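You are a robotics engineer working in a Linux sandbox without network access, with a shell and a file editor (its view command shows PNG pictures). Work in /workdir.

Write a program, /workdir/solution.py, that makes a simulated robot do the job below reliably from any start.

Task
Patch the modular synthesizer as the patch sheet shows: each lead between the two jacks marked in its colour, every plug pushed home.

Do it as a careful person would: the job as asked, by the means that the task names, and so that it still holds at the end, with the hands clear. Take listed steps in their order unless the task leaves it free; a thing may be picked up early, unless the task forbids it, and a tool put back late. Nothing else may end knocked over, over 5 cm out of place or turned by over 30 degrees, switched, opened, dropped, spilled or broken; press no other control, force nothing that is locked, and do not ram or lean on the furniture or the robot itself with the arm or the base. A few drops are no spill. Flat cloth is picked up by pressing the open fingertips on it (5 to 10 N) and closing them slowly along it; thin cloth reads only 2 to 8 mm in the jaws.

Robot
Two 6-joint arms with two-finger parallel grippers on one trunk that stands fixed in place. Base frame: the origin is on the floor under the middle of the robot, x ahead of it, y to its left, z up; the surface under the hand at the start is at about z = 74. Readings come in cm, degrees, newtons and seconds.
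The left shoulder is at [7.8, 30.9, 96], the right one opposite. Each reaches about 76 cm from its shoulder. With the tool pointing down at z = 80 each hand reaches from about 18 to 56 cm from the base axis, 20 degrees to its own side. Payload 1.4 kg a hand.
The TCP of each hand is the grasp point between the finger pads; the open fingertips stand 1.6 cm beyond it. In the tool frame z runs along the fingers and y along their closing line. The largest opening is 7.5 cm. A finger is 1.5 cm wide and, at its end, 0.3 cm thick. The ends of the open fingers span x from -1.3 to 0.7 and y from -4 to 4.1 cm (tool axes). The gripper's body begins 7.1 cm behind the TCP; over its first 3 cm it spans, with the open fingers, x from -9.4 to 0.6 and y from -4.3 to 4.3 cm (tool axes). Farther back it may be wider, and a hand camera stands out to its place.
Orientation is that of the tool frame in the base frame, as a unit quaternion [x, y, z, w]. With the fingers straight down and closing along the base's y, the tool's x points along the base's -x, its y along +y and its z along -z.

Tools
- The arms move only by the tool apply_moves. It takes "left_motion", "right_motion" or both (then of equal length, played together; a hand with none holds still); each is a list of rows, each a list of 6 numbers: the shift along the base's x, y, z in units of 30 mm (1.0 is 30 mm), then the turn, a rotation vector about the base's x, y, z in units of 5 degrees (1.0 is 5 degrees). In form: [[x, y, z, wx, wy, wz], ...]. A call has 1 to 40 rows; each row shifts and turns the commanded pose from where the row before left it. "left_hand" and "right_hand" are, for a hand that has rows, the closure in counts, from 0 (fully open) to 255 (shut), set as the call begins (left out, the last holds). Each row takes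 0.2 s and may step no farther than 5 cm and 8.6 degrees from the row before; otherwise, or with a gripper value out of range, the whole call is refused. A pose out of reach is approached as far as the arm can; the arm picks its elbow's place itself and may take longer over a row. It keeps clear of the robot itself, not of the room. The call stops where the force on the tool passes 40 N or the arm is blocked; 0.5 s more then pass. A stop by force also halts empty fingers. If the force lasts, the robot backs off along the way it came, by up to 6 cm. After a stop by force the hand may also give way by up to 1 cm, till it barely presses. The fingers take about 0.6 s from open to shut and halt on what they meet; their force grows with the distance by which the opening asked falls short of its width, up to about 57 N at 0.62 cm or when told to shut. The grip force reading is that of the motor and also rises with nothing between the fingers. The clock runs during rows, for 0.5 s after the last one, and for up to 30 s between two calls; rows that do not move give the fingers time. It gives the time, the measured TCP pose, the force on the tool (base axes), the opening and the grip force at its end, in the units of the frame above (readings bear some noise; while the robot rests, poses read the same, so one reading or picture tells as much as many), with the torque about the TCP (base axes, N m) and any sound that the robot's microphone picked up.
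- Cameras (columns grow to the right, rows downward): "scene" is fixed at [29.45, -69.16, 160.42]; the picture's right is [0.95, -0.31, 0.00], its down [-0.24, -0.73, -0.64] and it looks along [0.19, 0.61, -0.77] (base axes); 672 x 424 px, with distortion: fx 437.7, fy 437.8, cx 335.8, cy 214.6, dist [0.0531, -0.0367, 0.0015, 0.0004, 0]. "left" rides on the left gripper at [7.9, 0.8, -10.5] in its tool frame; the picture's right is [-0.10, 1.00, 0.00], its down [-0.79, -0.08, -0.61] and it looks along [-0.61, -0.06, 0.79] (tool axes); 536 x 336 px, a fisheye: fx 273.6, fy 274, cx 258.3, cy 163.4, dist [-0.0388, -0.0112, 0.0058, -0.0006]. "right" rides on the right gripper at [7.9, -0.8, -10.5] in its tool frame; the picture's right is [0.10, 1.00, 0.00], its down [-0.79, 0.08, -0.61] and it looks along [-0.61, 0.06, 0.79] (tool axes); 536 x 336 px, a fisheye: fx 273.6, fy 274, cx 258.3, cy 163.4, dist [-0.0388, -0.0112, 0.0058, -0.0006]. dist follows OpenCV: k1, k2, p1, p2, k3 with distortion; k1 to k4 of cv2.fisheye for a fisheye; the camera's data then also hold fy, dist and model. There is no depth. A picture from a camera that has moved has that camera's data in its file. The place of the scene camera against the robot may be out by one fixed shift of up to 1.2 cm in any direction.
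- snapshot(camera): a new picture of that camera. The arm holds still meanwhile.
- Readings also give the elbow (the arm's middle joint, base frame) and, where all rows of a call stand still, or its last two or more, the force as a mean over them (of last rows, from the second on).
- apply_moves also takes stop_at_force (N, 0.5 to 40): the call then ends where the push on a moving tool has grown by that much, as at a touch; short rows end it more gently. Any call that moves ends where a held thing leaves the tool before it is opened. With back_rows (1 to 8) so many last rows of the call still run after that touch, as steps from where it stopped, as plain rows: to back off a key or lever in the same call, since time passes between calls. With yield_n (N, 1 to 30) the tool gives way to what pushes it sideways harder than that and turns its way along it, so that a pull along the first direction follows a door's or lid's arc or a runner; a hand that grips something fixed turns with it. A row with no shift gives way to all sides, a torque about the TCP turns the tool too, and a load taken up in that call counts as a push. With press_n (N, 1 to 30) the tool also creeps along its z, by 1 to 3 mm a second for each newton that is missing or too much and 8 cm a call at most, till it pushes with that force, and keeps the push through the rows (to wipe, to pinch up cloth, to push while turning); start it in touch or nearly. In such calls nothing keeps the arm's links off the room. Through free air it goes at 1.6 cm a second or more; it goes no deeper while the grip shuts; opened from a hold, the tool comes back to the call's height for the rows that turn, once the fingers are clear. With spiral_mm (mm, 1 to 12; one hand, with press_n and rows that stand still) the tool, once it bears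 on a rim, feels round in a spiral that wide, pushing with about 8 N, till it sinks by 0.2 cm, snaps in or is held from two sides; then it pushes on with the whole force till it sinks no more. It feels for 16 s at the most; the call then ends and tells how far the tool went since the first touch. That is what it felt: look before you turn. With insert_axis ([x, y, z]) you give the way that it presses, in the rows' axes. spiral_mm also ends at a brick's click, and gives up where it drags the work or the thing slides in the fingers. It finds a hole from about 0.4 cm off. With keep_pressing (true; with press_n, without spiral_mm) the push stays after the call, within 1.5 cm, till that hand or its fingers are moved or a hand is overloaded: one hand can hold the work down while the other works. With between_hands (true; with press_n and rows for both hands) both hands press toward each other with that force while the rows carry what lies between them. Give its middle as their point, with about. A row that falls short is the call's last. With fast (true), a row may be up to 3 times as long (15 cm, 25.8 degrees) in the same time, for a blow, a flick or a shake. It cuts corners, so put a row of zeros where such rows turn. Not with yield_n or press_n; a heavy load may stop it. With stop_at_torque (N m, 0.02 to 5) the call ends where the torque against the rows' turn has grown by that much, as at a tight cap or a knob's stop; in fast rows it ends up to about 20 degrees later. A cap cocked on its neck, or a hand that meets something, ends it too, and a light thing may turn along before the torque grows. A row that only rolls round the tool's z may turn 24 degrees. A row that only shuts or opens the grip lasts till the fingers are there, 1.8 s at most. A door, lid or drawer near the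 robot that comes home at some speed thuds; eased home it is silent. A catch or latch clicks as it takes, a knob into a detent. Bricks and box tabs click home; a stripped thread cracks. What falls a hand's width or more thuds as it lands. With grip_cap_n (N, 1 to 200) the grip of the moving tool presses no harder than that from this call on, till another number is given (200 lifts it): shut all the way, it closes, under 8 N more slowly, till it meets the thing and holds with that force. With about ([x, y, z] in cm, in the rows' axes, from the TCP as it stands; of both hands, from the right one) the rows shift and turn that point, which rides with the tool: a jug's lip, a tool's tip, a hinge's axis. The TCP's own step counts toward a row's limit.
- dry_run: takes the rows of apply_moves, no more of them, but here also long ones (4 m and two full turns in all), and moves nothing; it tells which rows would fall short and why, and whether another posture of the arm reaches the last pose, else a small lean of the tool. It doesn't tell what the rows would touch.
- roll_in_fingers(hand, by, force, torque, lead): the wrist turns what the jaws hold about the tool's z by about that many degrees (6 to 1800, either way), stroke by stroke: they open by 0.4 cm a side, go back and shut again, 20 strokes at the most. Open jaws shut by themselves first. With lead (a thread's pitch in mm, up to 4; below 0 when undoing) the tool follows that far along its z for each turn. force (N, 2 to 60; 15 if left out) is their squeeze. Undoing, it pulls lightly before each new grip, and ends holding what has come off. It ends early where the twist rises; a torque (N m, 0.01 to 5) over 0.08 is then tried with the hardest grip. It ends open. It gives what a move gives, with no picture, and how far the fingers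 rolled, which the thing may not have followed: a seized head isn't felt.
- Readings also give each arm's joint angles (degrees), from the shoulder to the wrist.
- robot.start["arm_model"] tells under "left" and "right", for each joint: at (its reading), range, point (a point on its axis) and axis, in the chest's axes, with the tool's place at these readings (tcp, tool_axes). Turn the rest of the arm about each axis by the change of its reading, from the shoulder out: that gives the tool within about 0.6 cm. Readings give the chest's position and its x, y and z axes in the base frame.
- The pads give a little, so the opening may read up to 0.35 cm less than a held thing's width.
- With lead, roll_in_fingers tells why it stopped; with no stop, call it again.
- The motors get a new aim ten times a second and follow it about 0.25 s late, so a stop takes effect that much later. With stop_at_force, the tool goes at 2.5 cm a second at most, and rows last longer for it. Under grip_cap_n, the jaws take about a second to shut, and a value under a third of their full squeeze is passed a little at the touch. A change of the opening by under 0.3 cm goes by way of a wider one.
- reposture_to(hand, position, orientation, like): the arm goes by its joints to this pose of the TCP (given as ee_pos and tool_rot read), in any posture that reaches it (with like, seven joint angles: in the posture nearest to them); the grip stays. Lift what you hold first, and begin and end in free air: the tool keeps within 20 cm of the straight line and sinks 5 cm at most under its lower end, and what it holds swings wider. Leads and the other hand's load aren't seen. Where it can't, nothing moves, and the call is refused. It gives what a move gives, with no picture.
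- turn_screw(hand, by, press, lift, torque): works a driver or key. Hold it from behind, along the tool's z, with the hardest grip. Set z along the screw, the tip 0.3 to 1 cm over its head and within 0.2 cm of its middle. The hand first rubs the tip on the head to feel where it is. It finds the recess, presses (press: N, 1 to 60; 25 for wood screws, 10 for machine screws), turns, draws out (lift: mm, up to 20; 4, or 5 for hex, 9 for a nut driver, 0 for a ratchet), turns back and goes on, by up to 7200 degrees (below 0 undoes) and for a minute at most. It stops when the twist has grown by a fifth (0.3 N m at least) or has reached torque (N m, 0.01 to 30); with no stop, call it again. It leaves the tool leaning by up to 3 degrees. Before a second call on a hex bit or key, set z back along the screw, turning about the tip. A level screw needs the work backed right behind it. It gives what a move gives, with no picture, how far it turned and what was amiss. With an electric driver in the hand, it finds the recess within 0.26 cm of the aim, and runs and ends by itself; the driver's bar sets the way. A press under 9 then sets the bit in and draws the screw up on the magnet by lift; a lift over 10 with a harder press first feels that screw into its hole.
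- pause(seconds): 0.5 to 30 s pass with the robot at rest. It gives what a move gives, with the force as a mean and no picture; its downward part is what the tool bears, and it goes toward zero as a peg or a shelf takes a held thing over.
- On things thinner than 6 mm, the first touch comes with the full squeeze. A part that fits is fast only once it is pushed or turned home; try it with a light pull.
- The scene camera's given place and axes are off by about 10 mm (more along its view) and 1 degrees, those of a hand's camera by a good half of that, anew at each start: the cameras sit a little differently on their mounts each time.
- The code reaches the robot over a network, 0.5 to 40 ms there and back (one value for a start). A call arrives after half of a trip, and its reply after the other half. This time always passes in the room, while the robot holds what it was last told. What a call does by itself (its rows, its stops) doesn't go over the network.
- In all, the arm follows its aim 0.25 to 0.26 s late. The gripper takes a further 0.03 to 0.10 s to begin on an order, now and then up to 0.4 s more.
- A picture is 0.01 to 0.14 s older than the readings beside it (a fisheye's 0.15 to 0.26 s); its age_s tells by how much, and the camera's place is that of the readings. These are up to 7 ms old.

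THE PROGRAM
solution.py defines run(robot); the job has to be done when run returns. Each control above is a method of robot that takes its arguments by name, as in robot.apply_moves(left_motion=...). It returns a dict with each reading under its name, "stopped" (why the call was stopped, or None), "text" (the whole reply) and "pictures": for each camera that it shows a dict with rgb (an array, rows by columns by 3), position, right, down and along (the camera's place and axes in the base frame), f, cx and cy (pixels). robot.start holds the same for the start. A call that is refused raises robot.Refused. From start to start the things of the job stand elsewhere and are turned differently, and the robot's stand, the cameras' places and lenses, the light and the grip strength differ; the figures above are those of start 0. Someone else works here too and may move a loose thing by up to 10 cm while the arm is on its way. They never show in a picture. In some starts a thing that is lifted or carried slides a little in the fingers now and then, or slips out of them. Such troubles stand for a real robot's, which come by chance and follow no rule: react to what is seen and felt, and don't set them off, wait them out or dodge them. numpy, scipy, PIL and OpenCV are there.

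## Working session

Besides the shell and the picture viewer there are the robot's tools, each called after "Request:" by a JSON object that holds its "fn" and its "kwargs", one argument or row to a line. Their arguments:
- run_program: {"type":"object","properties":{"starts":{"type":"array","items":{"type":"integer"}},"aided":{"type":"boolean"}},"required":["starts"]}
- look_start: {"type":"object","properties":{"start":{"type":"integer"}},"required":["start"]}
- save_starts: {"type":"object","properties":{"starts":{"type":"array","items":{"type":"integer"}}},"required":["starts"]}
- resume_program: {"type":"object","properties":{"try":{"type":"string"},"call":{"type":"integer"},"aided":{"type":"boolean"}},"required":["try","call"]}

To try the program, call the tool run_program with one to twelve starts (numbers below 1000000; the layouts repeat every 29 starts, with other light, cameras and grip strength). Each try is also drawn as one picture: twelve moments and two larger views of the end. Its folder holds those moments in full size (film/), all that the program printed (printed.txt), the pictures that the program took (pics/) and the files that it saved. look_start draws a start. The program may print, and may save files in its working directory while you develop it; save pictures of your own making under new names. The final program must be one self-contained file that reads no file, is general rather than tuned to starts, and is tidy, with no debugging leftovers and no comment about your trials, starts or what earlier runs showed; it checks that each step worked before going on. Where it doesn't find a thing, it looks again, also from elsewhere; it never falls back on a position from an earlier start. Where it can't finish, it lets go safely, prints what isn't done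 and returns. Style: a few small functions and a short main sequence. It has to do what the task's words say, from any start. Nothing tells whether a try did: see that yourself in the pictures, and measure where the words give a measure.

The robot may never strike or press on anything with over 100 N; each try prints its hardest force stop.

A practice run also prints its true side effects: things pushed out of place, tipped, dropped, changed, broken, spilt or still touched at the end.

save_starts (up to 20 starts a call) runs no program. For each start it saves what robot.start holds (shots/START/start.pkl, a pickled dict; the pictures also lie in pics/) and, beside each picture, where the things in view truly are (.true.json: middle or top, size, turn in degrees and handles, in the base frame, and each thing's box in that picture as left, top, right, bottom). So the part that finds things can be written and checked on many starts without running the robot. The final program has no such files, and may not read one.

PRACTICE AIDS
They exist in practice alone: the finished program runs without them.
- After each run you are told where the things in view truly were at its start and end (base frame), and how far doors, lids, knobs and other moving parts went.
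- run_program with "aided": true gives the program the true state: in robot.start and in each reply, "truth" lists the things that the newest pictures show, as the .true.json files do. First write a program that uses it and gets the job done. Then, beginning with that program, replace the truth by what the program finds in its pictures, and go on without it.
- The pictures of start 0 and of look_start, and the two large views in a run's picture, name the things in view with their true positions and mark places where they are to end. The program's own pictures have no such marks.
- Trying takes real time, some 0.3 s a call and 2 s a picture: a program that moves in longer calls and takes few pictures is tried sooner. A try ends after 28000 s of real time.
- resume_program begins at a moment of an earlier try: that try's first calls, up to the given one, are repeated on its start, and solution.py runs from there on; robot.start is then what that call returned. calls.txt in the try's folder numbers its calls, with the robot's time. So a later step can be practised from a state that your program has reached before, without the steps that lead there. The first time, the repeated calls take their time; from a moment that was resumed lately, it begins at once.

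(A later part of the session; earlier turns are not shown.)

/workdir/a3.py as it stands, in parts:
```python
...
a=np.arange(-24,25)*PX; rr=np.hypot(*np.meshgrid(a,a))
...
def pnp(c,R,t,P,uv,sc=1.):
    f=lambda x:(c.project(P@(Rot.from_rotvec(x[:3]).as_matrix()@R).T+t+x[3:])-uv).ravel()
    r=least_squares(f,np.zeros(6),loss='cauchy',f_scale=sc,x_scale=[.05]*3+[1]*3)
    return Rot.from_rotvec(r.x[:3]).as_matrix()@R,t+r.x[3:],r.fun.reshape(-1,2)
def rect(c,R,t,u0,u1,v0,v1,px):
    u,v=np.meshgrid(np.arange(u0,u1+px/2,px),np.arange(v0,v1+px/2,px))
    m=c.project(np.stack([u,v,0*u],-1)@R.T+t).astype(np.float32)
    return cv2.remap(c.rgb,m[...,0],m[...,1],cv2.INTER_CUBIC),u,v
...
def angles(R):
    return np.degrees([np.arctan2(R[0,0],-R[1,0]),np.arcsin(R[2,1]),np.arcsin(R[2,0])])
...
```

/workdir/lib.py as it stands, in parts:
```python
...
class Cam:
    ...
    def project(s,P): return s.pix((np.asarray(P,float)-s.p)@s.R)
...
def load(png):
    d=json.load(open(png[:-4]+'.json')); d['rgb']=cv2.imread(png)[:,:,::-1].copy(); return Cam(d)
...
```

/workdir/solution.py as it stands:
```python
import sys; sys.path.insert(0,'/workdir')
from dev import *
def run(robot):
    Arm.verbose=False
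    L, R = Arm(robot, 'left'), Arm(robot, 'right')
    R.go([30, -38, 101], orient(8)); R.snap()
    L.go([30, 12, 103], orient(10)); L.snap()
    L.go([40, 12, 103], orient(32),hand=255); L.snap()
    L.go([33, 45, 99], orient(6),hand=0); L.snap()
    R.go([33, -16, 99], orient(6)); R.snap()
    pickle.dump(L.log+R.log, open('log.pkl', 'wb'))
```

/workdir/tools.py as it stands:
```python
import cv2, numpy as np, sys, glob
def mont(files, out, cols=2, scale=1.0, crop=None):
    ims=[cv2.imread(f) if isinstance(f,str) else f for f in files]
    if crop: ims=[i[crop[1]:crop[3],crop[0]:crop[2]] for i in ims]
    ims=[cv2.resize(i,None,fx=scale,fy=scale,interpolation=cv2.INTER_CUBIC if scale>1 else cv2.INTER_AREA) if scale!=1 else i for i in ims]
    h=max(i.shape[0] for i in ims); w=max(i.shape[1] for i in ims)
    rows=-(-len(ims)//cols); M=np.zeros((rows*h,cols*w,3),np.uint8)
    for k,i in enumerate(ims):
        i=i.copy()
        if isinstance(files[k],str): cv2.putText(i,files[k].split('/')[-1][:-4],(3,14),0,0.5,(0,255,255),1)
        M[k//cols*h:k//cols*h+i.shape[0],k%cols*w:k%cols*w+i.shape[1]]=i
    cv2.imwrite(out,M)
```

```bash
cd /workdir; cat > a9.py <<'EOF'
from lib import *
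import matplotlib; matplotlib.use('Agg'); import matplotlib.pyplot as plt
EOF
python3 a9.py 2>&1 | tail -1; cat > a9.py <<'EOF'
from lib import *
np.set_printoptions(precision=2,suppress=True,linewidth=160)
H=dict(red=2,orange=24,yellow=48,green=130,blue=220,purple=285)
out={k:[] for k in list(H)+['wood']}
for i in range(29):
    s=pickle.load(open(f'shots/{i}/start.pkl','rb'))
    for side in('left','right'):
        rgb=s['pictures'][side]['rgb']; hsv=cv2.cvtColor(rgb.astype(np.float32)/255,cv2.COLOR_RGB2HSV)
        m=(abs(hsv[...,0]-33)<10)&(hsv[...,1]>.3)&(hsv[...,2]>.35); m=cv2.erode(m.astype(np.uint8),np.ones((25,25)))>0
        if m.sum()>500: out['wood'].append(np.r_[np.median(hsv[m],0),np.percentile(hsv[m][:,1],98)])
        for t in json.load(open(f'shots/{i}/pics/000_{side}.true.json'))['things']:
            if 'plug' in t['name'] and 'box' in t:
                k=t['name'].split()[0]; l,u,r,b=t['box']; q=hsv[max(u-8,0):b+8,max(l-8,0):r+8]
                m=(abs((q[...,0]-H[k]+180)%360-180)<(10 if H[k]<60 else 40))&(q[...,1]>(.62 if H[k]<60 else .3))&(q[...,2]>.15)
                m=cv2.erode(m.astype(np.uint8),np.ones((5,5)))>0
                if m.sum()>15:
                    v=q[m]; v[:,0]=(v[:,0]+30)%360-30; out[k].append(np.r_[np.median(v,0),np.percentile(v[:,1],10)])
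for k,v in out.items():
    v=np.array(v); print(k,len(v),*np.percentile(v,[0,5,50,95,100],axis=0).T)
EOF
python3 a9.py
cat > a10.py <<'EOF'
from a3 import *
V=pickle.load(open('tmp/V.pkl','rb'))
ims=[]
for d,R,t in (V[1],V[6]):
    c=Cam(d); print(R.T@(c.p-t))
    im,u,v=rect(c,R,t,-18,18,9,15,.03); im=im[::-1,:,::-1].copy()
    for m in range(6):
        cv2.circle(im,(int(((m-2.5)*5.8+18)/.03),int(3/.03)),int(1.3/.03),(0,255,0),1)
        cp=R.T@(c.p-t); h=1.6; q=cp+(np.array([(m-2.5)*5.8,12,h])-cp)*cp[2]/(cp[2]-h)
        cv2.circle(im,(int((q[0]+18)/.03),int((15-q[1])/.03)),int(.85/.03),(0,0,255),1)
    ims.append(im)
cv2.imwrite('tmp/a.png',np.vstack(ims))
EOF
python3 a10.py
```

```text
ModuleNotFoundError: No module named 'matplotlib'
[-2.24  5.81 29.3 ]
[-12.72   6.98  28.23]Traceback (most recent call last):
  File "/workdir/a9.py", line 15, in <module>
    m=cv2.erode(m.astype(np.uint8),np.ones((5,5)))>0
      ~~~~~~~~~^^^^^^^^^^^^^^^^^^^^^^^^^^^^^^^^^^^
cv2.error: OpenCV(4.12.0) /io/opencv/modules/imgproc/src/morph.dispatch.cpp:1025: error: (-215:Assertion failed) !src.empty() in function 'erode'
```

View /workdir/tmp/a.png

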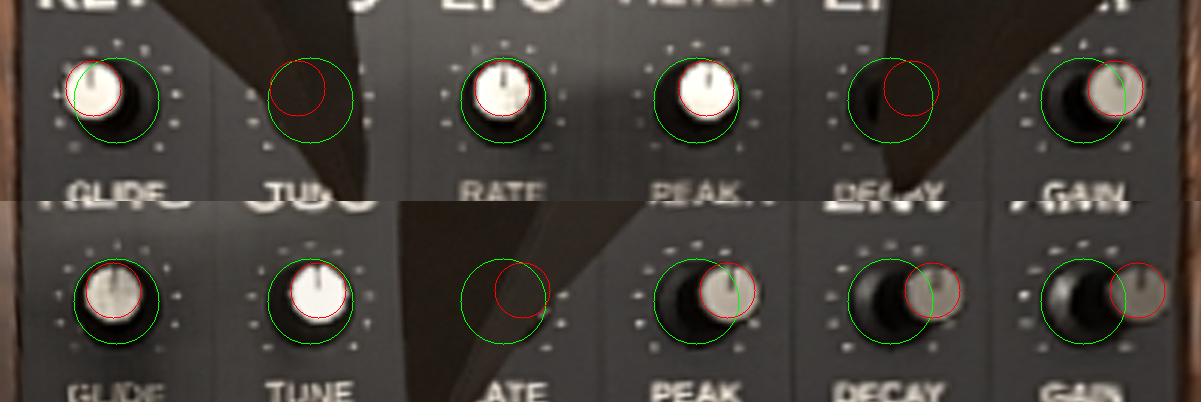

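```bash
cd /workdir; sed -i 's/^                m=(abs((q/                if q.size==0: continue\n                m=(abs((q/' a9.py; python3 a9.py
```

```text
red 49 [3.11 3.4  4.64 5.84 6.35] [0.7  0.73 0.76 0.8  0.8 ] [0.75 0.78 0.9  0.98 0.99] [0.67 0.7  0.72 0.77 0.77]Traceback (most recent call last):
  File "/workdir/a9.py", line 20, in <module>
    v=np.array(v); print(k,len(v),*np.percentile(v,[0,5,50,95,100],axis=0).T)
                                   ~~~~~~~~~~~~~^^^^^^^^^^^^^^^^^^^^^^^^^^
    return _quantile_unchecked(
        a, q, axis, out, overwrite_input, method, keepdims, weights)
    return _ureduce(a,
                    func=_quantile_ureduce_func,
    ...<5 lines>...
                    overwrite_input=overwrite_input,
                    method=method)
    r = func(a, **kwargs)
    result = _quantile(arr,
                       quantiles=q,
    ...<2 lines>...
                       out=out,
                       weights=wgt)
    slices_having_nans = np.isnan(arr[-1, ...])
                                  ~~~^^^^^^^^^
IndexError: index -1 is out of bounds for axis 0 with size 0
```

```bash
cd /workdir; cat > a9.py <<'EOF'
from lib import *
Hh=np.zeros((100,360))
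for i in range(29):
    s=pickle.load(open(f'shots/{i}/start.pkl','rb'))
    for side in('left','right'):
        rgb=s['pictures'][side]['rgb']; hsv=cv2.cvtColor(rgb.astype(np.float32)/255,cv2.COLOR_RGB2HSV)
        g=cv2.morphologyEx(rgb,cv2.MORPH_GRADIENT,np.ones((3,3))).max(2)
        v=hsv[(hsv[...,2]>.35)&(g<45)]
        Hh+=np.histogram2d(v[:,1],(v[:,0]+30)%360,bins=(100,360),range=((0,1),(0,360)))[0]
im=cv2.applyColorMap(np.clip(np.log1p(Hh)*28,0,255).astype(np.uint8),cv2.COLORMAP_TURBO)
a=cv2.resize(im,None,fx=4,fy=4,interpolation=0); b=cv2.resize(im[:,10:100],None,fx=16,fy=4,interpolation=0)
for h in range(0,330,20): cv2.putText(a,'|%d'%h,((h+30)*4,12),0,.4,(255,255,255))
for h in range(-20,70,5): cv2.putText(b,'|%d'%h,((h+20)*16,12),0,.4,(255,255,255))
for s in range(0,100,10):
    for q in(a,b): cv2.putText(q,'_%d'%s,(0,s*4),0,.4,(255,255,255))
cv2.imwrite('tmp/a.png',np.vstack([a,b]))
EOF
python3 a9.py
```

```text
(no output)
```

View /workdir/tmp/a.png

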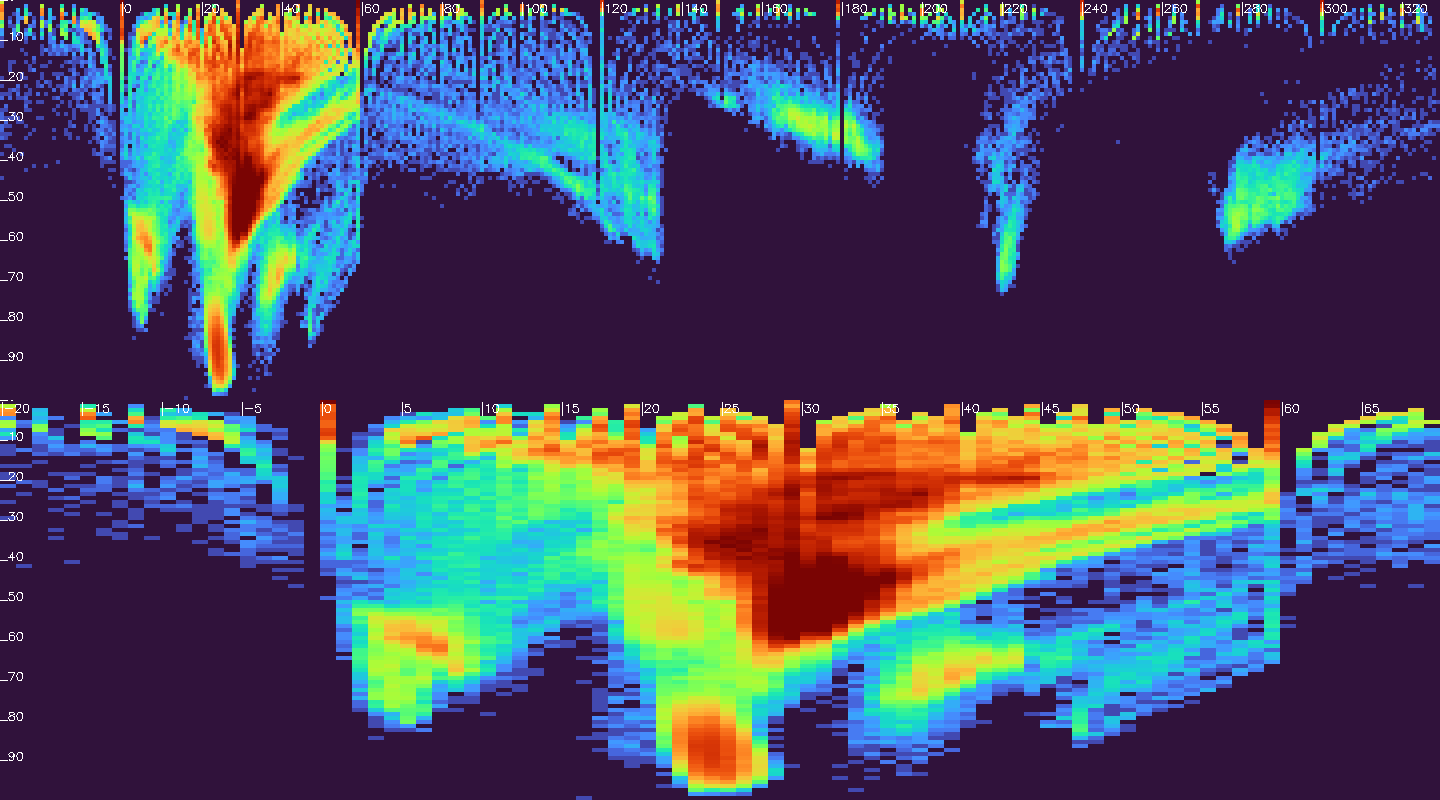

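```bash
cd /workdir; cat > a11.py <<'EOF'
from a3 import *
log=pickle.load(open('runs/007_start13/log.pkl','rb')); c=Cam(log[1]['cam'])
cv2.imwrite('tmp/a.png',np.hstack([cv2.resize(c.rgb[70:230,230:460,::-1],None,fx=3,fy=3,interpolation=cv2.INTER_CUBIC),cv2.resize(load('shots/13/pics/000_scene.png').rgb[0:160,220:450,::-1],None,fx=3,fy=3,interpolation=cv2.INTER_CUBIC)]))
EOF
python3 a11.py
```

```text
(no output)
```

View /workdir/tmp/a.png

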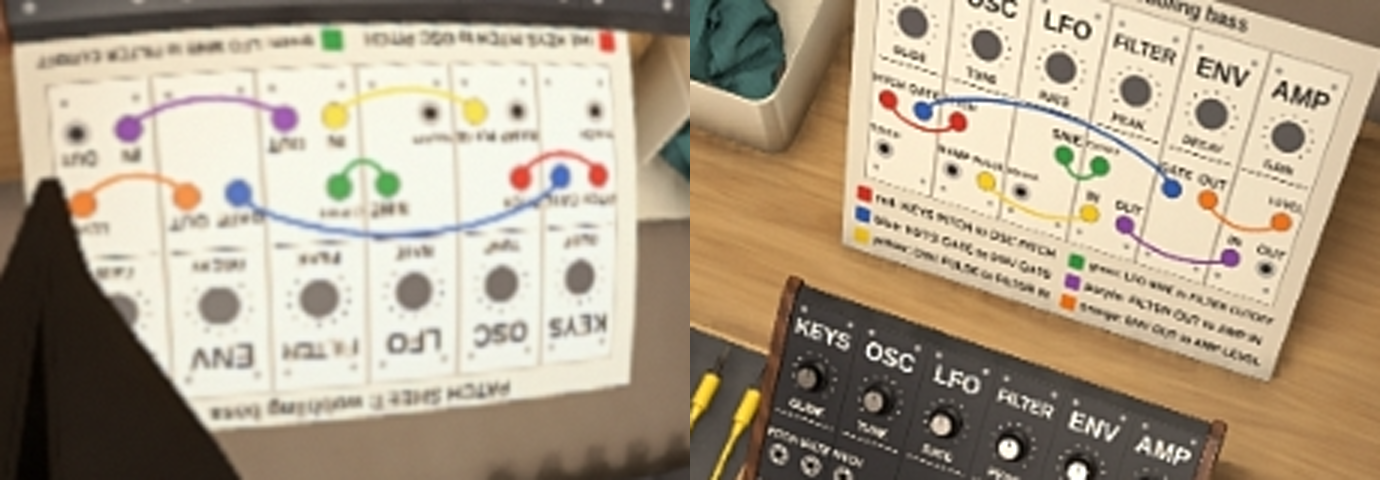

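```bash
cd /workdir; cat > a11.py <<'EOF'
from a3 import *
log=pickle.load(open('runs/007_start13/log.pkl','rb')); c=Cam(log[1]['cam']); s=load('shots/13/pics/000_scene.png')
cols=[0,1,2,5,6,8,9,11]+[0,2,3,4,6,7,10,11]
P=np.array([((k-5.5)*2.9,4.6*(i<8),0) for i,k in enumerate(cols)]+[((m-2.5)*5.8,11.9,0) for m in range(5)])
a=[(598,175),(561,177),(521,179),(387,185),(339,188),(238,193),(186,197),(83,204),(595,110),(517,111),(474,111),(430,112),(334,116),(285,119),(128,129),(77,133),(579,277),(501,283),(413,290),(319,298),(219,305)]
b=[(888,100),(923,111),(958,122),(1064,155),(1099,167),(1171,189),(1208,200),(1281,222),(884,148),(952,170),(986,181),(1021,191),(1090,214),(1124,225),(1230,258),(1266,269),(912,22),(986,44),(1060,67),(1135,90),(1211,113)]
a=(np.array(a)+.5)/3-.5+[230,70]; b=(np.array(b)-[690,0]+.5)/3-.5+[220,0]
R0=np.array([[0,-1,0],[np.cos(1.1),0,np.sin(1.1)],[-np.sin(1.1),0,np.cos(1.1)]]).T
for k in (.85,.9,.95,1.):
  for cam,uv in((c,a),(s,b)):
    R,t,e=pnp(cam,R0,np.array([70,25,88.]),P*k,uv,10); print(k,t,angles(R),e.std())
R,t,e=pnp(s,R0,np.array([70,25,88.]),P,b,10)
im,u,v=rect(s,R,t,-22,22,-14,22,.05); im=im[::-1,:,::-1].copy()
for k in range(-20,22,2): x=int((k+22)/.05); cv2.putText(im,'|'+str(k),(x,24),0,.4,(0,255,0))
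for k in range(-14,22,2): y=int((22-k)/.05); cv2.putText(im,'_'+str(k),(0,y),0,.4,(0,255,0))
cv2.imwrite('tmp/a.png',im)
EOF
python3 a11.py
```

```text
0.85 [60.13 23.5  88.78] [ 7.54 41.63 -2.28] 1.4222897986800294
0.85 [ 56.79  21.62 108.01] [ 2.38 72.09 -2.13] 0.39205402183549753
0.9 [62.06 24.14 87.61] [ 7.54 41.63 -2.28] 1.422289617337207
0.9 [ 59.65  22.55 103.27] [ 2.38 72.09 -2.13] 0.39205402177564314
0.95 [63.98 24.79 86.45] [ 7.54 41.63 -2.28] 1.4222896429611318
0.95 [62.52 23.47 98.52] [ 2.38 72.09 -2.13] 0.39205402180811816
1.0 [65.91 25.43 85.28] [ 7.54 41.63 -2.28] 1.4222898496156524
1.0 [65.39 24.39 93.77] [ 2.38 72.09 -2.13] 0.39205402170269094
```

View /workdir/tmp/a.png

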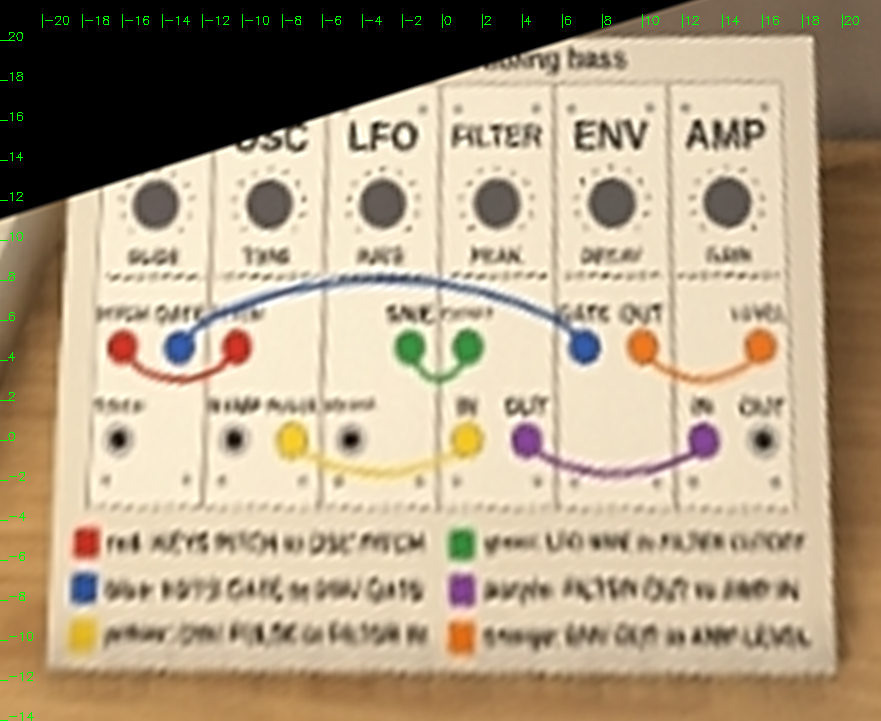

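```bash
cd /workdir; cat >> a11.py <<'EOF'
print()
def f(x):
    Q=P.copy(); Q[:,0]*=x[0]; Q[:8,1]=x[1]; Q[16:,1]=x[2]; o=[]
    for k,(cam,uv) in enumerate(((c,a),(s,b))):
        y=x[3+6*k:9+6*k]; o.append((cam.project(Q@(Rot.from_rotvec(y[:3]).as_matrix()@R0).T+y[3:])-uv).ravel())
    return np.r_[np.concatenate(o),(x[6:9]-x[12:15])*.3]
r=least_squares(f,np.r_[1,4,10,0,0,0,70,25,88,0,0,0,70,25,88]); print(r.x,r.fun.std())
for k in(0,1): R=Rot.from_rotvec(r.x[3+6*k:6+6*k]).as_matrix()@R0; print(angles(R))
im,u,v=rect(s,R,r.x[12:],-22,22,-14,22,.05); im=im[::-1,:,::-1].copy()
for k in range(-20,22,2): x=int((k+22)/.05); cv2.putText(im,'|'+str(k),(x,24),0,.4,(0,255,0))
for k in range(-14,22,2): y=int((22-k)/.05); cv2.putText(im,'_'+str(k),(0,y),0,.4,(0,255,0))
cv2.imwrite('tmp/a.png',im)
EOF
python3 a11.py | tail -4
```

```text
[ 1.15  4.58 11.77  0.    0.07  0.04 71.71 27.38 81.99 -0.02  0.06  0.01 72.39 26.75 82.12] 0.1448034896364625
[ 2.39 59.02 -0.21]
[ 0.33 59.68  1.05]
```

View /workdir/tmp/a.png

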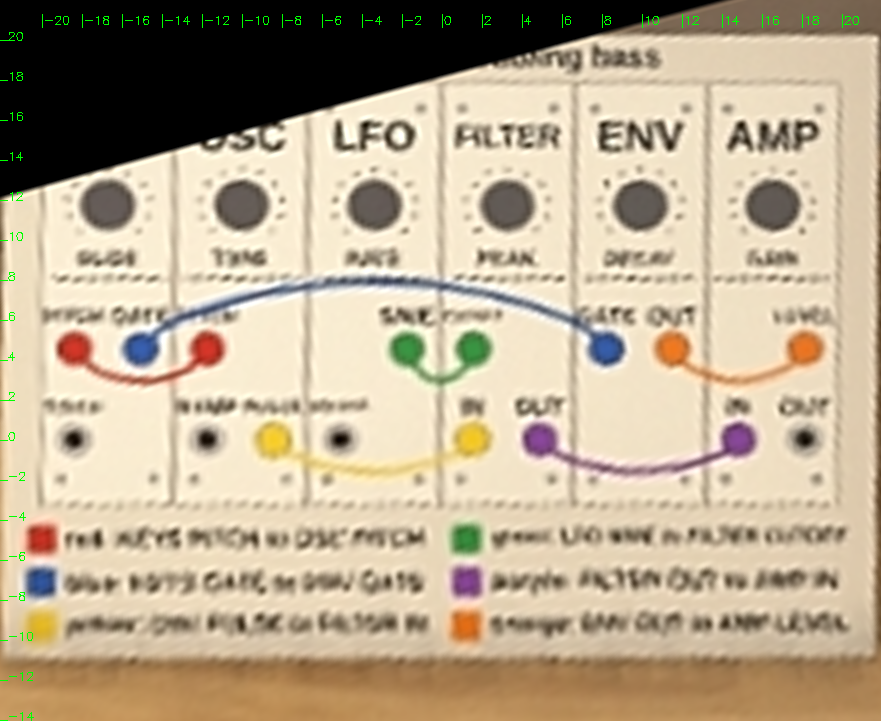

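```bash
cd /workdir
mkdir -p src; cat > src/1_geometry.py <<'EOF'
"""Patch a modular synthesizer as its patch sheet shows. Lengths are in cm, angles in degrees.

Poses are 4 x 4 frames. A board (the panel or the sheet) has x along its rows of jacks, y up its
slope and z out of its face. A plug has its origin in the middle of the barrel's rear face, x toward
the tip and z toward the hand.
"""
import cv2
import numpy as np
from numpy.linalg import inv, norm
from scipy.ndimage import map_coordinates
from scipy.optimize import least_squares
from scipy.spatial.transform import Rotation

# The instrument
JACKS = np.array([((column - 5.5) * 2.9, y, 0) for y, columns in
                  ((0, (0, 2, 3, 4, 6, 7, 10, 11)), (4.6, (0, 1, 2, 5, 6, 8, 9, 11))) for column in columns])
KNOBS = np.array([((module - 2.5) * 5.8, 11.9, 0) for module in range(6)])
SCREWS = np.array([(x + side, y, 0) for x in KNOBS[:, 0] for side in (-2, 2) for y in (-2, 16.8)])
LABELS = np.vstack([JACKS + (0, 1.7, 0), KNOBS + (0, -2.9, 0), KNOBS + (-1, 3.5, 0), KNOBS + (1, 3.5, 0)])
PANEL_SLOPE, PANEL_HEIGHT, KNOB_HEIGHT = 35, 80.0, 1.6
SHEET_SLOPE, SHEET_HEIGHT, SHEET_SCALE = 60, 83.5, np.array([1.12, 0.97, 1])
TABLE, MAT = 74.0, 74.9

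# The leads: a plug's radius, and how far its boot, coloured barrel, collar and tip reach along it
RADIUS, BOOT, BARREL, COLLAR, TIP = 0.7, -1.2, 3.2, 3.6, 6.6
HUES = {"red": (3, 11), "orange": (26, 11), "yellow": (54, 13),
        "green": (122, 32), "blue": (221, 22), "purple": (288, 28)}

# The arms: the friction of each joint, as the angle by which it trails its aim
DRAG = np.array([0.3, 1.3, 1.3, 0.85, 0.6, 0.7])


class Trouble(Exception):
    """A step did not work."""


# ---------------------------------------------------------------- frames

def frame(rotation, origin=(0, 0, 0)):
    pose = np.eye(4)
    pose[:3, :3], pose[:3, 3] = rotation, origin
    return pose


def shift(x, y, z):
    return frame(np.eye(3), (x, y, z))


def turn(x, y, z):
    """The frame turned by a rotation vector."""
    return frame(cv2.Rodrigues(np.radians([x, y, z]))[0])


def rotation_vector(pose):
    return Rotation.from_matrix(pose[:3, :3]).as_rotvec(degrees=True)


def apply(pose, points):
    return np.asarray(points, float) @ pose[:3, :3].T + pose[:3, 3]


def tool_at(point, pitch, yaw=0):
    """The tool at a point, its fingers leaning forward from straight down by the pitch."""
    return shift(*point) @ turn(0, 0, yaw) @ turn(0, 180 - pitch, 0)


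def board_at(point, slope, yaw):
    return shift(*point) @ turn(0, 0, yaw - 90) @ turn(slope, 0, 0)


def heading(direction):
    return np.degrees(np.arctan2(direction[1], direction[0]))


def ramp(value, start, end):
    return np.clip((value - start) / (end - start), 0, 1)


EOF
cat > src/2_vision.py <<'EOF'
# ---------------------------------------------------------------- pictures

class View:
    """A picture from a hand's fisheye camera, with the camera's pose."""

    def __init__(self, picture, pose):
        self.rgb = np.asarray(picture["rgb"], np.float32)
        self.pose, self.eye = pose, pose[:3, 3]
        self.focal = np.array([picture["f"], picture["fy"]])
        self.centre = np.array([picture["cx"], picture["cy"]])
        self.lens = np.r_[np.asarray(picture["dist"])[::-1], 1]

    def project(self, points):
        local = (points - self.eye) @ self.pose[:3, :3]
        off = np.hypot(local[..., 0], local[..., 1]) + 1e-9
        angle = np.arctan2(off, local[..., 2])
        scale = angle * np.polyval(self.lens, angle ** 2) / off
        return local[..., :2] * scale[..., None] * self.focal + self.centre

    def rays(self, pixels):
        flat = (np.asarray(pixels, float) - self.centre) / self.focal
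        angle = off = norm(flat, axis=-1, keepdims=True) + 1e-9
        for _ in range(8):
            angle = off / np.polyval(self.lens, angle ** 2)
        return np.concatenate([flat / off * np.sin(angle), np.cos(angle)], -1) @ self.pose[:3, :3].T

    def rectify(self, board, step, margin=0):
        """The picture redrawn on the plane of a board."""
        pixels = self.project(apply(board, board_grid(step, margin))).astype(np.float32)
        return cv2.remap(self.rgb, pixels, None, cv2.INTER_CUBIC)

    def tint(self, colour):
        """How surely (0 to 1) each pixel has a lead's colour. Wood is as warm as some, but paler."""
        hue, saturation, value = cv2.split(cv2.cvtColor(self.rgb, cv2.COLOR_RGB2HSV))
        middle, width = HUES[colour]
        off = np.abs((hue - middle + 180) % 360 - 180)
        least = np.interp(hue, [0, 12, 27, 60, 80, 330, 360], [0.5, 0.55, 0.68, 0.4, 0.27, 0.27, 0.5])
        return (ramp(off, width + 2, width - 2) * ramp(saturation, least - 0.04, least + 0.04)
                * ramp(saturation * value, 12, 24)).astype(np.float32)


def sample(image, pixels):
    if image.ndim == 3:
        return np.stack([sample(channel, pixels) for channel in cv2.split(image)], -1)
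    return map_coordinates(image, [pixels[..., 1], pixels[..., 0]], order=1)


def peak_offset(before, at, after):
    return np.clip(0.5 * (before - after) / np.minimum(before - 2 * at + after, -1e-9), -1, 1)


def find_edges(image, pixels, normals, reach):
    """The steepest fall (in a colour picture: change) along each normal, and its size."""
    steps = np.arange(-reach - 0.75, reach + 0.8, 0.25)
    profile = sample(image, pixels[:, None] + steps[:, None] * normals[:, None])
    fall = profile[:, :-6] - profile[:, 6:]
    fall = cv2.GaussianBlur(norm(fall, axis=-1) if image.ndim == 3 else fall, (0, 1), 2)
    best = np.clip(fall.argmax(1), 1, fall.shape[1] - 2)
    before, at, after = (fall[np.arange(len(best)), best + k] for k in (-1, 0, 1))
    found = steps[best + 3] + 0.25 * peak_offset(before, at, after)
    return pixels + found[:, None] * normals, np.where((at >= before) & (at >= after), at, 0)


def normals_of(tangents):
    return np.c_[tangents[:, 1], -tangents[:, 0]] / norm(tangents, axis=1, keepdims=True)


def adjust(pose, misfit, scale):
    """The pose near the given one that makes the misfit least, heedless of outliers."""
    def moved(change):
        return pose @ shift(*change[:3]) @ turn(*change[3:])
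    fit = least_squares(lambda change: misfit(moved(change)), np.zeros(6), loss="cauchy", f_scale=scale,
                        x_scale=[1, 1, 1, 5, 5, 5], xtol=1e-4, ftol=1e-4, max_nfev=40)
    return moved(fit.x), fit.fun


def deviation(pose, expected, spread):
    """How far a pose is from the expected one, in units of the spread of its three shifts and turns."""
    between = inv(expected) @ pose
    return np.r_[between[:3, 3], rotation_vector(between)] / spread


# ---------------------------------------------------------------- the camera on the hand

def finger_outline():
    """Points on the outline of the open fingers, and the outline's direction at them (tool axes)."""
    z = np.linspace(-3.5, 1.3, 16)
    back = np.c_[np.full(16, 0.7), 3.75 + np.interp(z, [-4, -2, 0, 1.6], [1.97, 1.09, 0.52, 0.29]), z]
    end = np.linspace((0.7, 3.97, 1.6), (0.7, 3.82, 1.6), 5)
    sole = np.linspace((0.45, 3.75, 1.6), (0, 3.75, 1.6), 4)
    z = np.linspace(1.3, -2, 14)
    front = np.c_[np.interp(z, [-2, 0, 1.6], [-3, -1.8, -0.41]), np.full(14, 3.75), z]
    parts = [(part * (1, side, 1), side) for side in (-1, 1) for part in (back, end, sole, front)]
    return (np.vstack([part for part, _ in parts]),
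            np.vstack([-side * np.gradient(part, axis=0) for part, side in parts]))


def fit_mount(pictures, nominal):
    """The camera's true pose on the hand, from the open fingers in its pictures; None if unclear."""
    view = View(pictures[0], nominal)
    darkness = 255 - np.max([np.mean(picture["rgb"], axis=2) for picture in pictures], axis=0).astype(np.float32)
    points, along = finger_outline()
    normals = normals_of(view.project(points + 0.01 * along) - view.project(points))
    shifts = np.mgrid[-1.5:1.6:0.15, -1.5:1.6:0.15, -1.5:1.6:0.15].reshape(3, -1).T
    pixels, soft = view.project(points + shifts[:, None]), cv2.GaussianBlur(darkness, (0, 0), 1)
    contrast = sample(soft, pixels - 1.5 * normals) - sample(soft, pixels + 1.5 * normals)
    hand = shift(*shifts[np.sqrt(np.maximum(contrast, 0)).sum(1).argmax()])
    for reach in (4, 2.5, 2):
        edges, contrast = find_edges(darkness, view.project(apply(hand, points)), normals, reach)
        weight = ramp(contrast, 2, 10)
        hand, misfit = adjust(hand, lambda pose: np.r_[
            weight * ((view.project(apply(pose, points)) - edges) * normals).sum(1),
            rotation_vector(pose) / 0.5], 0.5)
    good = (weight > 0.9) & (np.abs(misfit[:-3]) < 0.8)
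    dbg("mount", hand[:3, 3], rotation_vector(hand), good.reshape(2, -1).mean(1))  #DBG
    return inv(hand) @ nominal if good.reshape(2, -1).mean(1).min() > 0.7 else None


# ---------------------------------------------------------------- the panel and the sheet

def board_grid(step, margin=0):
    x, y = np.meshgrid(np.arange(-21 - margin, 21.001 + margin, step), np.arange(-4 - margin, 19.001 + margin, step))
    return np.stack([x, y, 0 * x], -1)


def drawing(discs):
    """The look of a board on which discs are drawn, given as (places, radius, brightness)."""
    image = np.zeros(board_grid(0.05).shape[:2], np.float32)
    for places, radius, brightness in discs:
        for x, y, _ in places:
            cv2.circle(image, (round((x + 21) * 320), round((y + 4) * 320)), round(radius * 320), brightness, -1, shift=4)
    return cv2.GaussianBlur(image, (0, 0), 1.8)


def match_marks(view, board, look, marks, step, reach):
    """For each mark (x, y, half size), how well its look matches at each shift within the reach."""
    image = view.rectify(board, step, reach).min(2)
    look = cv2.GaussianBlur(look, (0, 0), step * 6)[::round(step / 0.05), ::round(step / 0.05)]
    scores = []
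    for x, y, half in marks:
        left, top, size = round((x + 21 - half) / step), round((y + 4 - half) / step), round(2 * half / step) + 1
        wide = size + 2 * round(reach / step)
        scores.append(cv2.matchTemplate(image[top:top + wide, left:left + wide],
                                        look[top:top + size, left:left + size], cv2.TM_CCOEFF_NORMED))
    return np.array(scores)


def fit_board(view, board, look, marks):
    """Refine a board's pose, up to 3 cm off, by its marks. Gives the pose and how many marks fit."""
    scores = np.maximum(match_marks(view, board, look, marks, 0.1, 3) - 0.5, 0)
    votes = cv2.GaussianBlur(sum(cv2.dilate(score, np.ones((7, 7))) for score in scores), (0, 0), 2)
    y, x = np.unravel_index(votes.argmax(), votes.shape)
    board = board @ shift(x * 0.1 - 3, y * 0.1 - 3, 0)
    for step, reach, scale in ((0.1, 1, 3), (0.1, 0.5, 1), (0.05, 0.25, 0.3)):
        points, seen = [], []
        for (u, v, _), score in zip(marks, match_marks(view, board, look, marks, step, reach)):
            y, x = np.unravel_index(score.argmax(), score.shape)
            if score[y, x] > 0.7 and 0 < min(x, y) and max(x, y) < len(score) - 1:
                points.append((u, v, 0))
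                seen.append((u + (x + peak_offset(*score[y, x - 1:x + 2])) * step - reach,
                             v + (y + peak_offset(*score[y - 1:y + 2, x])) * step - reach, 0))
        if len(points) < 8:
            return board, 0
        pixels = view.project(apply(board, seen))
        board, misfit = adjust(board, lambda pose: (view.project(apply(pose, points)) - pixels).ravel(), scale)
    return board, int((norm(misfit.reshape(-1, 2), axis=1) < 0.7).sum())


def search_board(view, slope, height, look, marks):
    """Find a board that stands anywhere on the table by its marks. Gives the pose and how many fit."""
    points, spots = marks * (1, 1, 0), np.zeros(view.rgb.shape[:2], np.float32)
    x, y, half = marks[0]
    mark = look[round((y + 4 - half) * 20):round((y + 4 + half) * 20), round((x + 21 - half) * 20):round((x + 21 + half) * 20)]
    for size in (11, 13, 17, 21, 27):
        padded = np.pad(view.rgb.min(2), size // 2, mode="edge")
        pattern = cv2.resize(mark, (size, size), interpolation=cv2.INTER_AREA)
        spots = np.maximum(spots, cv2.matchTemplate(padded, pattern, cv2.TM_CCOEFF_NORMED))
    spots = cv2.GaussianBlur(cv2.dilate(ramp(spots, 0.55, 0.8), np.ones((5, 5))), (0, 0), 2)
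    places = np.mgrid[20:90:0.8, -50:60:0.8, height:height + 1].reshape(3, -1).T
    guesses = []
    for yaw in range(-32, 33, 4):
        offsets = apply(board_at((0, 0, 0), slope, yaw), points[:len(JACKS)])
        score = sample(spots, view.project(places[:, None] + offsets)).sum(1)
        guesses.append((score.max(), yaw, places[score.argmax()]))
    guesses.sort(key=lambda guess: -guess[0])
    return max((fit_board(view, board_at(place, slope, yaw), look, marks) for _, yaw, place in guesses[:4]),
               key=lambda fit: fit[1])


def marks_of(*groups):
    return np.vstack([np.c_[places[:, :2].round(1), np.full(len(places), half)] for places, half in groups])


EOF
cat > build.py <<'EOF'
import glob,sys
src=''.join(open(f).read() for f in sorted(glob.glob('/workdir/src/[0-9]*.py')))
mode=sys.argv[1] if len(sys.argv)>1 else 'dev'
open('/workdir/core.py','w').write(src+open('/workdir/src/dbg.py').read())
if mode=='final': open('/workdir/solution.py','w').write(''.join(l for l in src.splitlines(True) if not l.rstrip().endswith('#DBG')).rstrip()+'\n')
elif mode=='dev': open('/workdir/solution.py','w').write(src+open('/workdir/src/dbg.py').read())
else: open('/workdir/solution.py','w').write(src+open(mode).read()+open('/workdir/src/dbg.py').read())
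EOF
cat > src/dbg.py <<'EOF'


# ---- development logging
import pickle as _pk, time as _tm
_LOG = []; _OUT = [None]; _N = [0]
def dbg(*a, **keep):
    f = lambda x: np.array2string(np.asarray(x), precision=2, suppress_small=True, max_line_width=200) if isinstance(x, np.ndarray) else ('%.2f' % x if isinstance(x, (float, np.floating)) else str(x))
    print('[%d]' % _N[0], *map(f, a), file=_OUT[0], flush=True)
    if keep:
        _LOG.append((a[0], _N[0], {k: (dict(pose=v.pose, pic=getattr(v, 'pic', None)) if isinstance(v, View) else v) for k, v in keep.items()}))
_vi = View.__init__
def _vinit(self, picture, pose):
    _vi(self, picture, pose); self.pic = picture
View.__init__ = _vinit
class _Rec:
    def __init__(s, r): s._r = r; s.start = r.start; s.Refused = r.Refused
    def __getattr__(s, k):
        def call(**kw):
            _N[0] += 1
            r = getattr(s._r, k)(**kw)
            extra = [l for l in r['text'].split('\n') if not l.startswith(('left_', 'right_', 'clock', 'chest', 'left joints', 'right joints', 'taken'))]
            if extra or r.get('stopped'): dbg('  !!', k, r.get('stopped'), extra)
            if r.get('truth'): _LOG.append(('truth', _N[0], r['truth']))
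            return r
        return call
if 'run' in globals():
    _run = run
    def run(robot):
        _OUT[0] = open('dbg.txt', 'w'); t = _tm.time()
        try: _run(_Rec(robot))
        finally:
            print('real time %.0f s, cpu %.0f s' % (_tm.time() - t, _tm.process_time())); _pk.dump(_LOG, open('log.pkl', 'wb'))
EOF
python3 build.py; cat > t1.py <<'EOF'
from core import *
import pickle,time
def nominal(l):
    c=l['cam']; return inv(frame(l['R'],l['p']))@frame(np.array([c['right'],c['down'],c['along']]).T,c['position'])
def ang(T): R=T[:3,:3]; return np.degrees([np.arctan2(R[0,0],-R[1,0]),np.arcsin(R[2,1]),np.arcsin(R[2,0])])
look=drawing([(JACKS,.85,1),(JACKS,.4,-.2),(SCREWS,.22,1)]); marks=marks_of((JACKS,1.1),(SCREWS,.5))
SJ,SK=JACKS*SHEET_SCALE,KNOBS*SHEET_SCALE
sl=drawing([(SJ,.7,-1),(SK,1.3,-1)]); sm=marks_of((SJ,1.2),(SK,1.9))
for i in (0,1,2,3,10,13):
    log=pickle.load(open(f'runs/007_start{i}/log.pkl','rb'))
    M={}
    for side in('left','right'):
        ls=[l for l in log if l['side']==side and l['w']>7]; M[side]=fit_mount([l['cam'] for l in ls],nominal(ls[0]))
        if M[side] is None: M[side]=nominal(ls[0])
    for k,l in enumerate(log):
        v=View(l['cam'],frame(l['R'],l['p'])@M[l['side']]); t=time.time()
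        if k==1: b,n=search_board(v,SHEET_SLOPE,SHEET_HEIGHT,sl,sm)
        else: b,n=search_board(v,PANEL_SLOPE,PANEL_HEIGHT,look,marks)
        dbg(i,k,l['side'],n,b[:3,3],ang(b),time.time()-t)
EOF
python3 t1.py
```

```text
[0] mount [-0.1  -0.56 -0.25] [-0.35 -0.03 -0.06] [0.92 0.92]
[0] mount [-0.24 -0.51  0.47] [ 0.25 -0.04  0.06] [0.95 0.92]
[0] 0 0 left 34 [42.22  0.49 80.46] [-2.91 37.37 -0.24] 1.29
[0] 0 1 left 16 [81.74 -6.07 85.71] [ 3.4  62.71  0.61] 1.26
[0] 0 2 left 31 [41.38  2.06 78.19] [-3.34 35.2  -2.29] 1.14
[0] 0 3 right 37 [42.68  0.2  80.29] [-4.77 38.07  0.42] 0.98
[0] 0 4 right 33 [41.97  1.99 80.96] [-4.8  37.04 -2.26] 0.90
[0] mount [-0.49  0.5  -0.81] [ 0.54 -0.21 -0.05] [0.92 0.92]
[0] mount [-0.51 -0.38  0.19] [-0.12 -0.14  0.25] [0.95 0.97]
[0] 1 0 left 34 [42.13 22.91 80.9 ] [-0.53 36.53 -4.51] 0.90
[0] 1 1 left 19 [75.97 17.83 84.23] [ 4.66 61.47 -3.23] 0.87
[0] 1 2 left 36 [39.81 22.04 77.6 ] [-1.   30.87 -3.84] 0.87
[0] 1 3 right 23 [37.59 20.96 80.91] [ 2.75 38.04 -0.41] 0.59
[0] 1 4 right 38 [38.5  22.54 82.03] [ 2.42 36.7  -2.68] 0.86
[0] mount [-0.13  0.5   0.36] [-0.19 -0.12  0.29] [0.95 0.92]
[0] mount [-0.06 -0.46 -0.16] [0.04 0.19 0.12] [0.95 0.97]
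[0] 2 0 left 36 [30.49 14.43 79.94] [-5.06 34.92  0.15] 0.86
[0] 2 1 left 19 [66.39 18.37 83.45] [ 7.97 60.58 -0.72] 0.79
[0] 2 2 left 36 [28.95 15.27 79.38] [-5.48 34.69 -0.97] 0.86
[0] 2 3 right 0 [56.35 -6.45 80.06] [12. 35.  0.] 0.46
[0] 2 4 right 40 [29.99 13.66 79.19] [-4.07 31.44  1.7 ] 0.78
[0] mount [-0.86  0.13  0.6 ] [-0.08 -0.11 -0.38] [0.97 0.92]
[0] mount [ 1.59  0.04 -1.05] [ 0.33 -0.43 -0.17] [0.92 0.85]
[0] 3 0 left 37 [33.9  23.67 79.64] [ 5.73 34.84  1.56] 0.82
[0] 3 1 left 20 [69.24 28.06 83.15] [ 6.1  60.4   1.51] 0.86
[0] 3 2 left 38 [34.47 24.86 79.94] [ 5.33 36.13  0.15] 0.79
[0] 3 3 right 13 [37.73  7.29 80.67] [ 3.17 36.47 -0.4 ] 0.53
[0] 3 4 right 34 [35.71 25.57 81.31] [ 3.18 35.61 -1.94] 0.86
[0] mount [-0.44  0.13  0.34] [ 0.01  0.29 -0.16] [0.92 0.95]
[0] mount [-0.84  0.35  0.42] [-0.47 -0.25  0.19] [0.92 0.95]
[0] 10 0 left 31 [47.96 -7.35 80.67] [-0.84 37.45 -0.18] 0.84
[0] 10 1 left 15 [83.95 -0.82 85.3 ] [-12.92  62.42  -1.88] 0.82
[0] 10 2 left 33 [45.38 -5.25 78.05] [-0.91 36.21 -2.45] 0.86
[0] 10 3 right 34 [45.43 -4.34 79.76] [ 5.61 33.77 -0.69] 0.83
[0] 10 4 right 33 [46.61 -5.11 79.39] [ 5.65 33.36 -0.19] 0.85
[0] mount [ 0.15 -0.44  0.08] [ 0.1  -0.05 -0.37] [0.9 0.9]
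[0] mount [ 0.77 -0.33 -0.88] [-0.01 -0.1  -0.13] [0.92 0.95]
[0] 13 0 left 37 [36.46 26.02 79.89] [ 1.02 34.44 -0.67] 0.83
[0] 13 1 left 20 [70.73 27.53 82.79] [ 1.89 59.52 -0.42] 0.79
[0] 13 2 left 36 [36.32 25.55 79.73] [ 0.81 33.77  0.09] 0.82
[0] 13 3 right 0 [42.   18.65 80.69] [-8. 35.  0.] 0.45
[0] 13 4 right 34 [36.23 25.26 79.39] [ 0.19 33.11  0.37] 0.82
```

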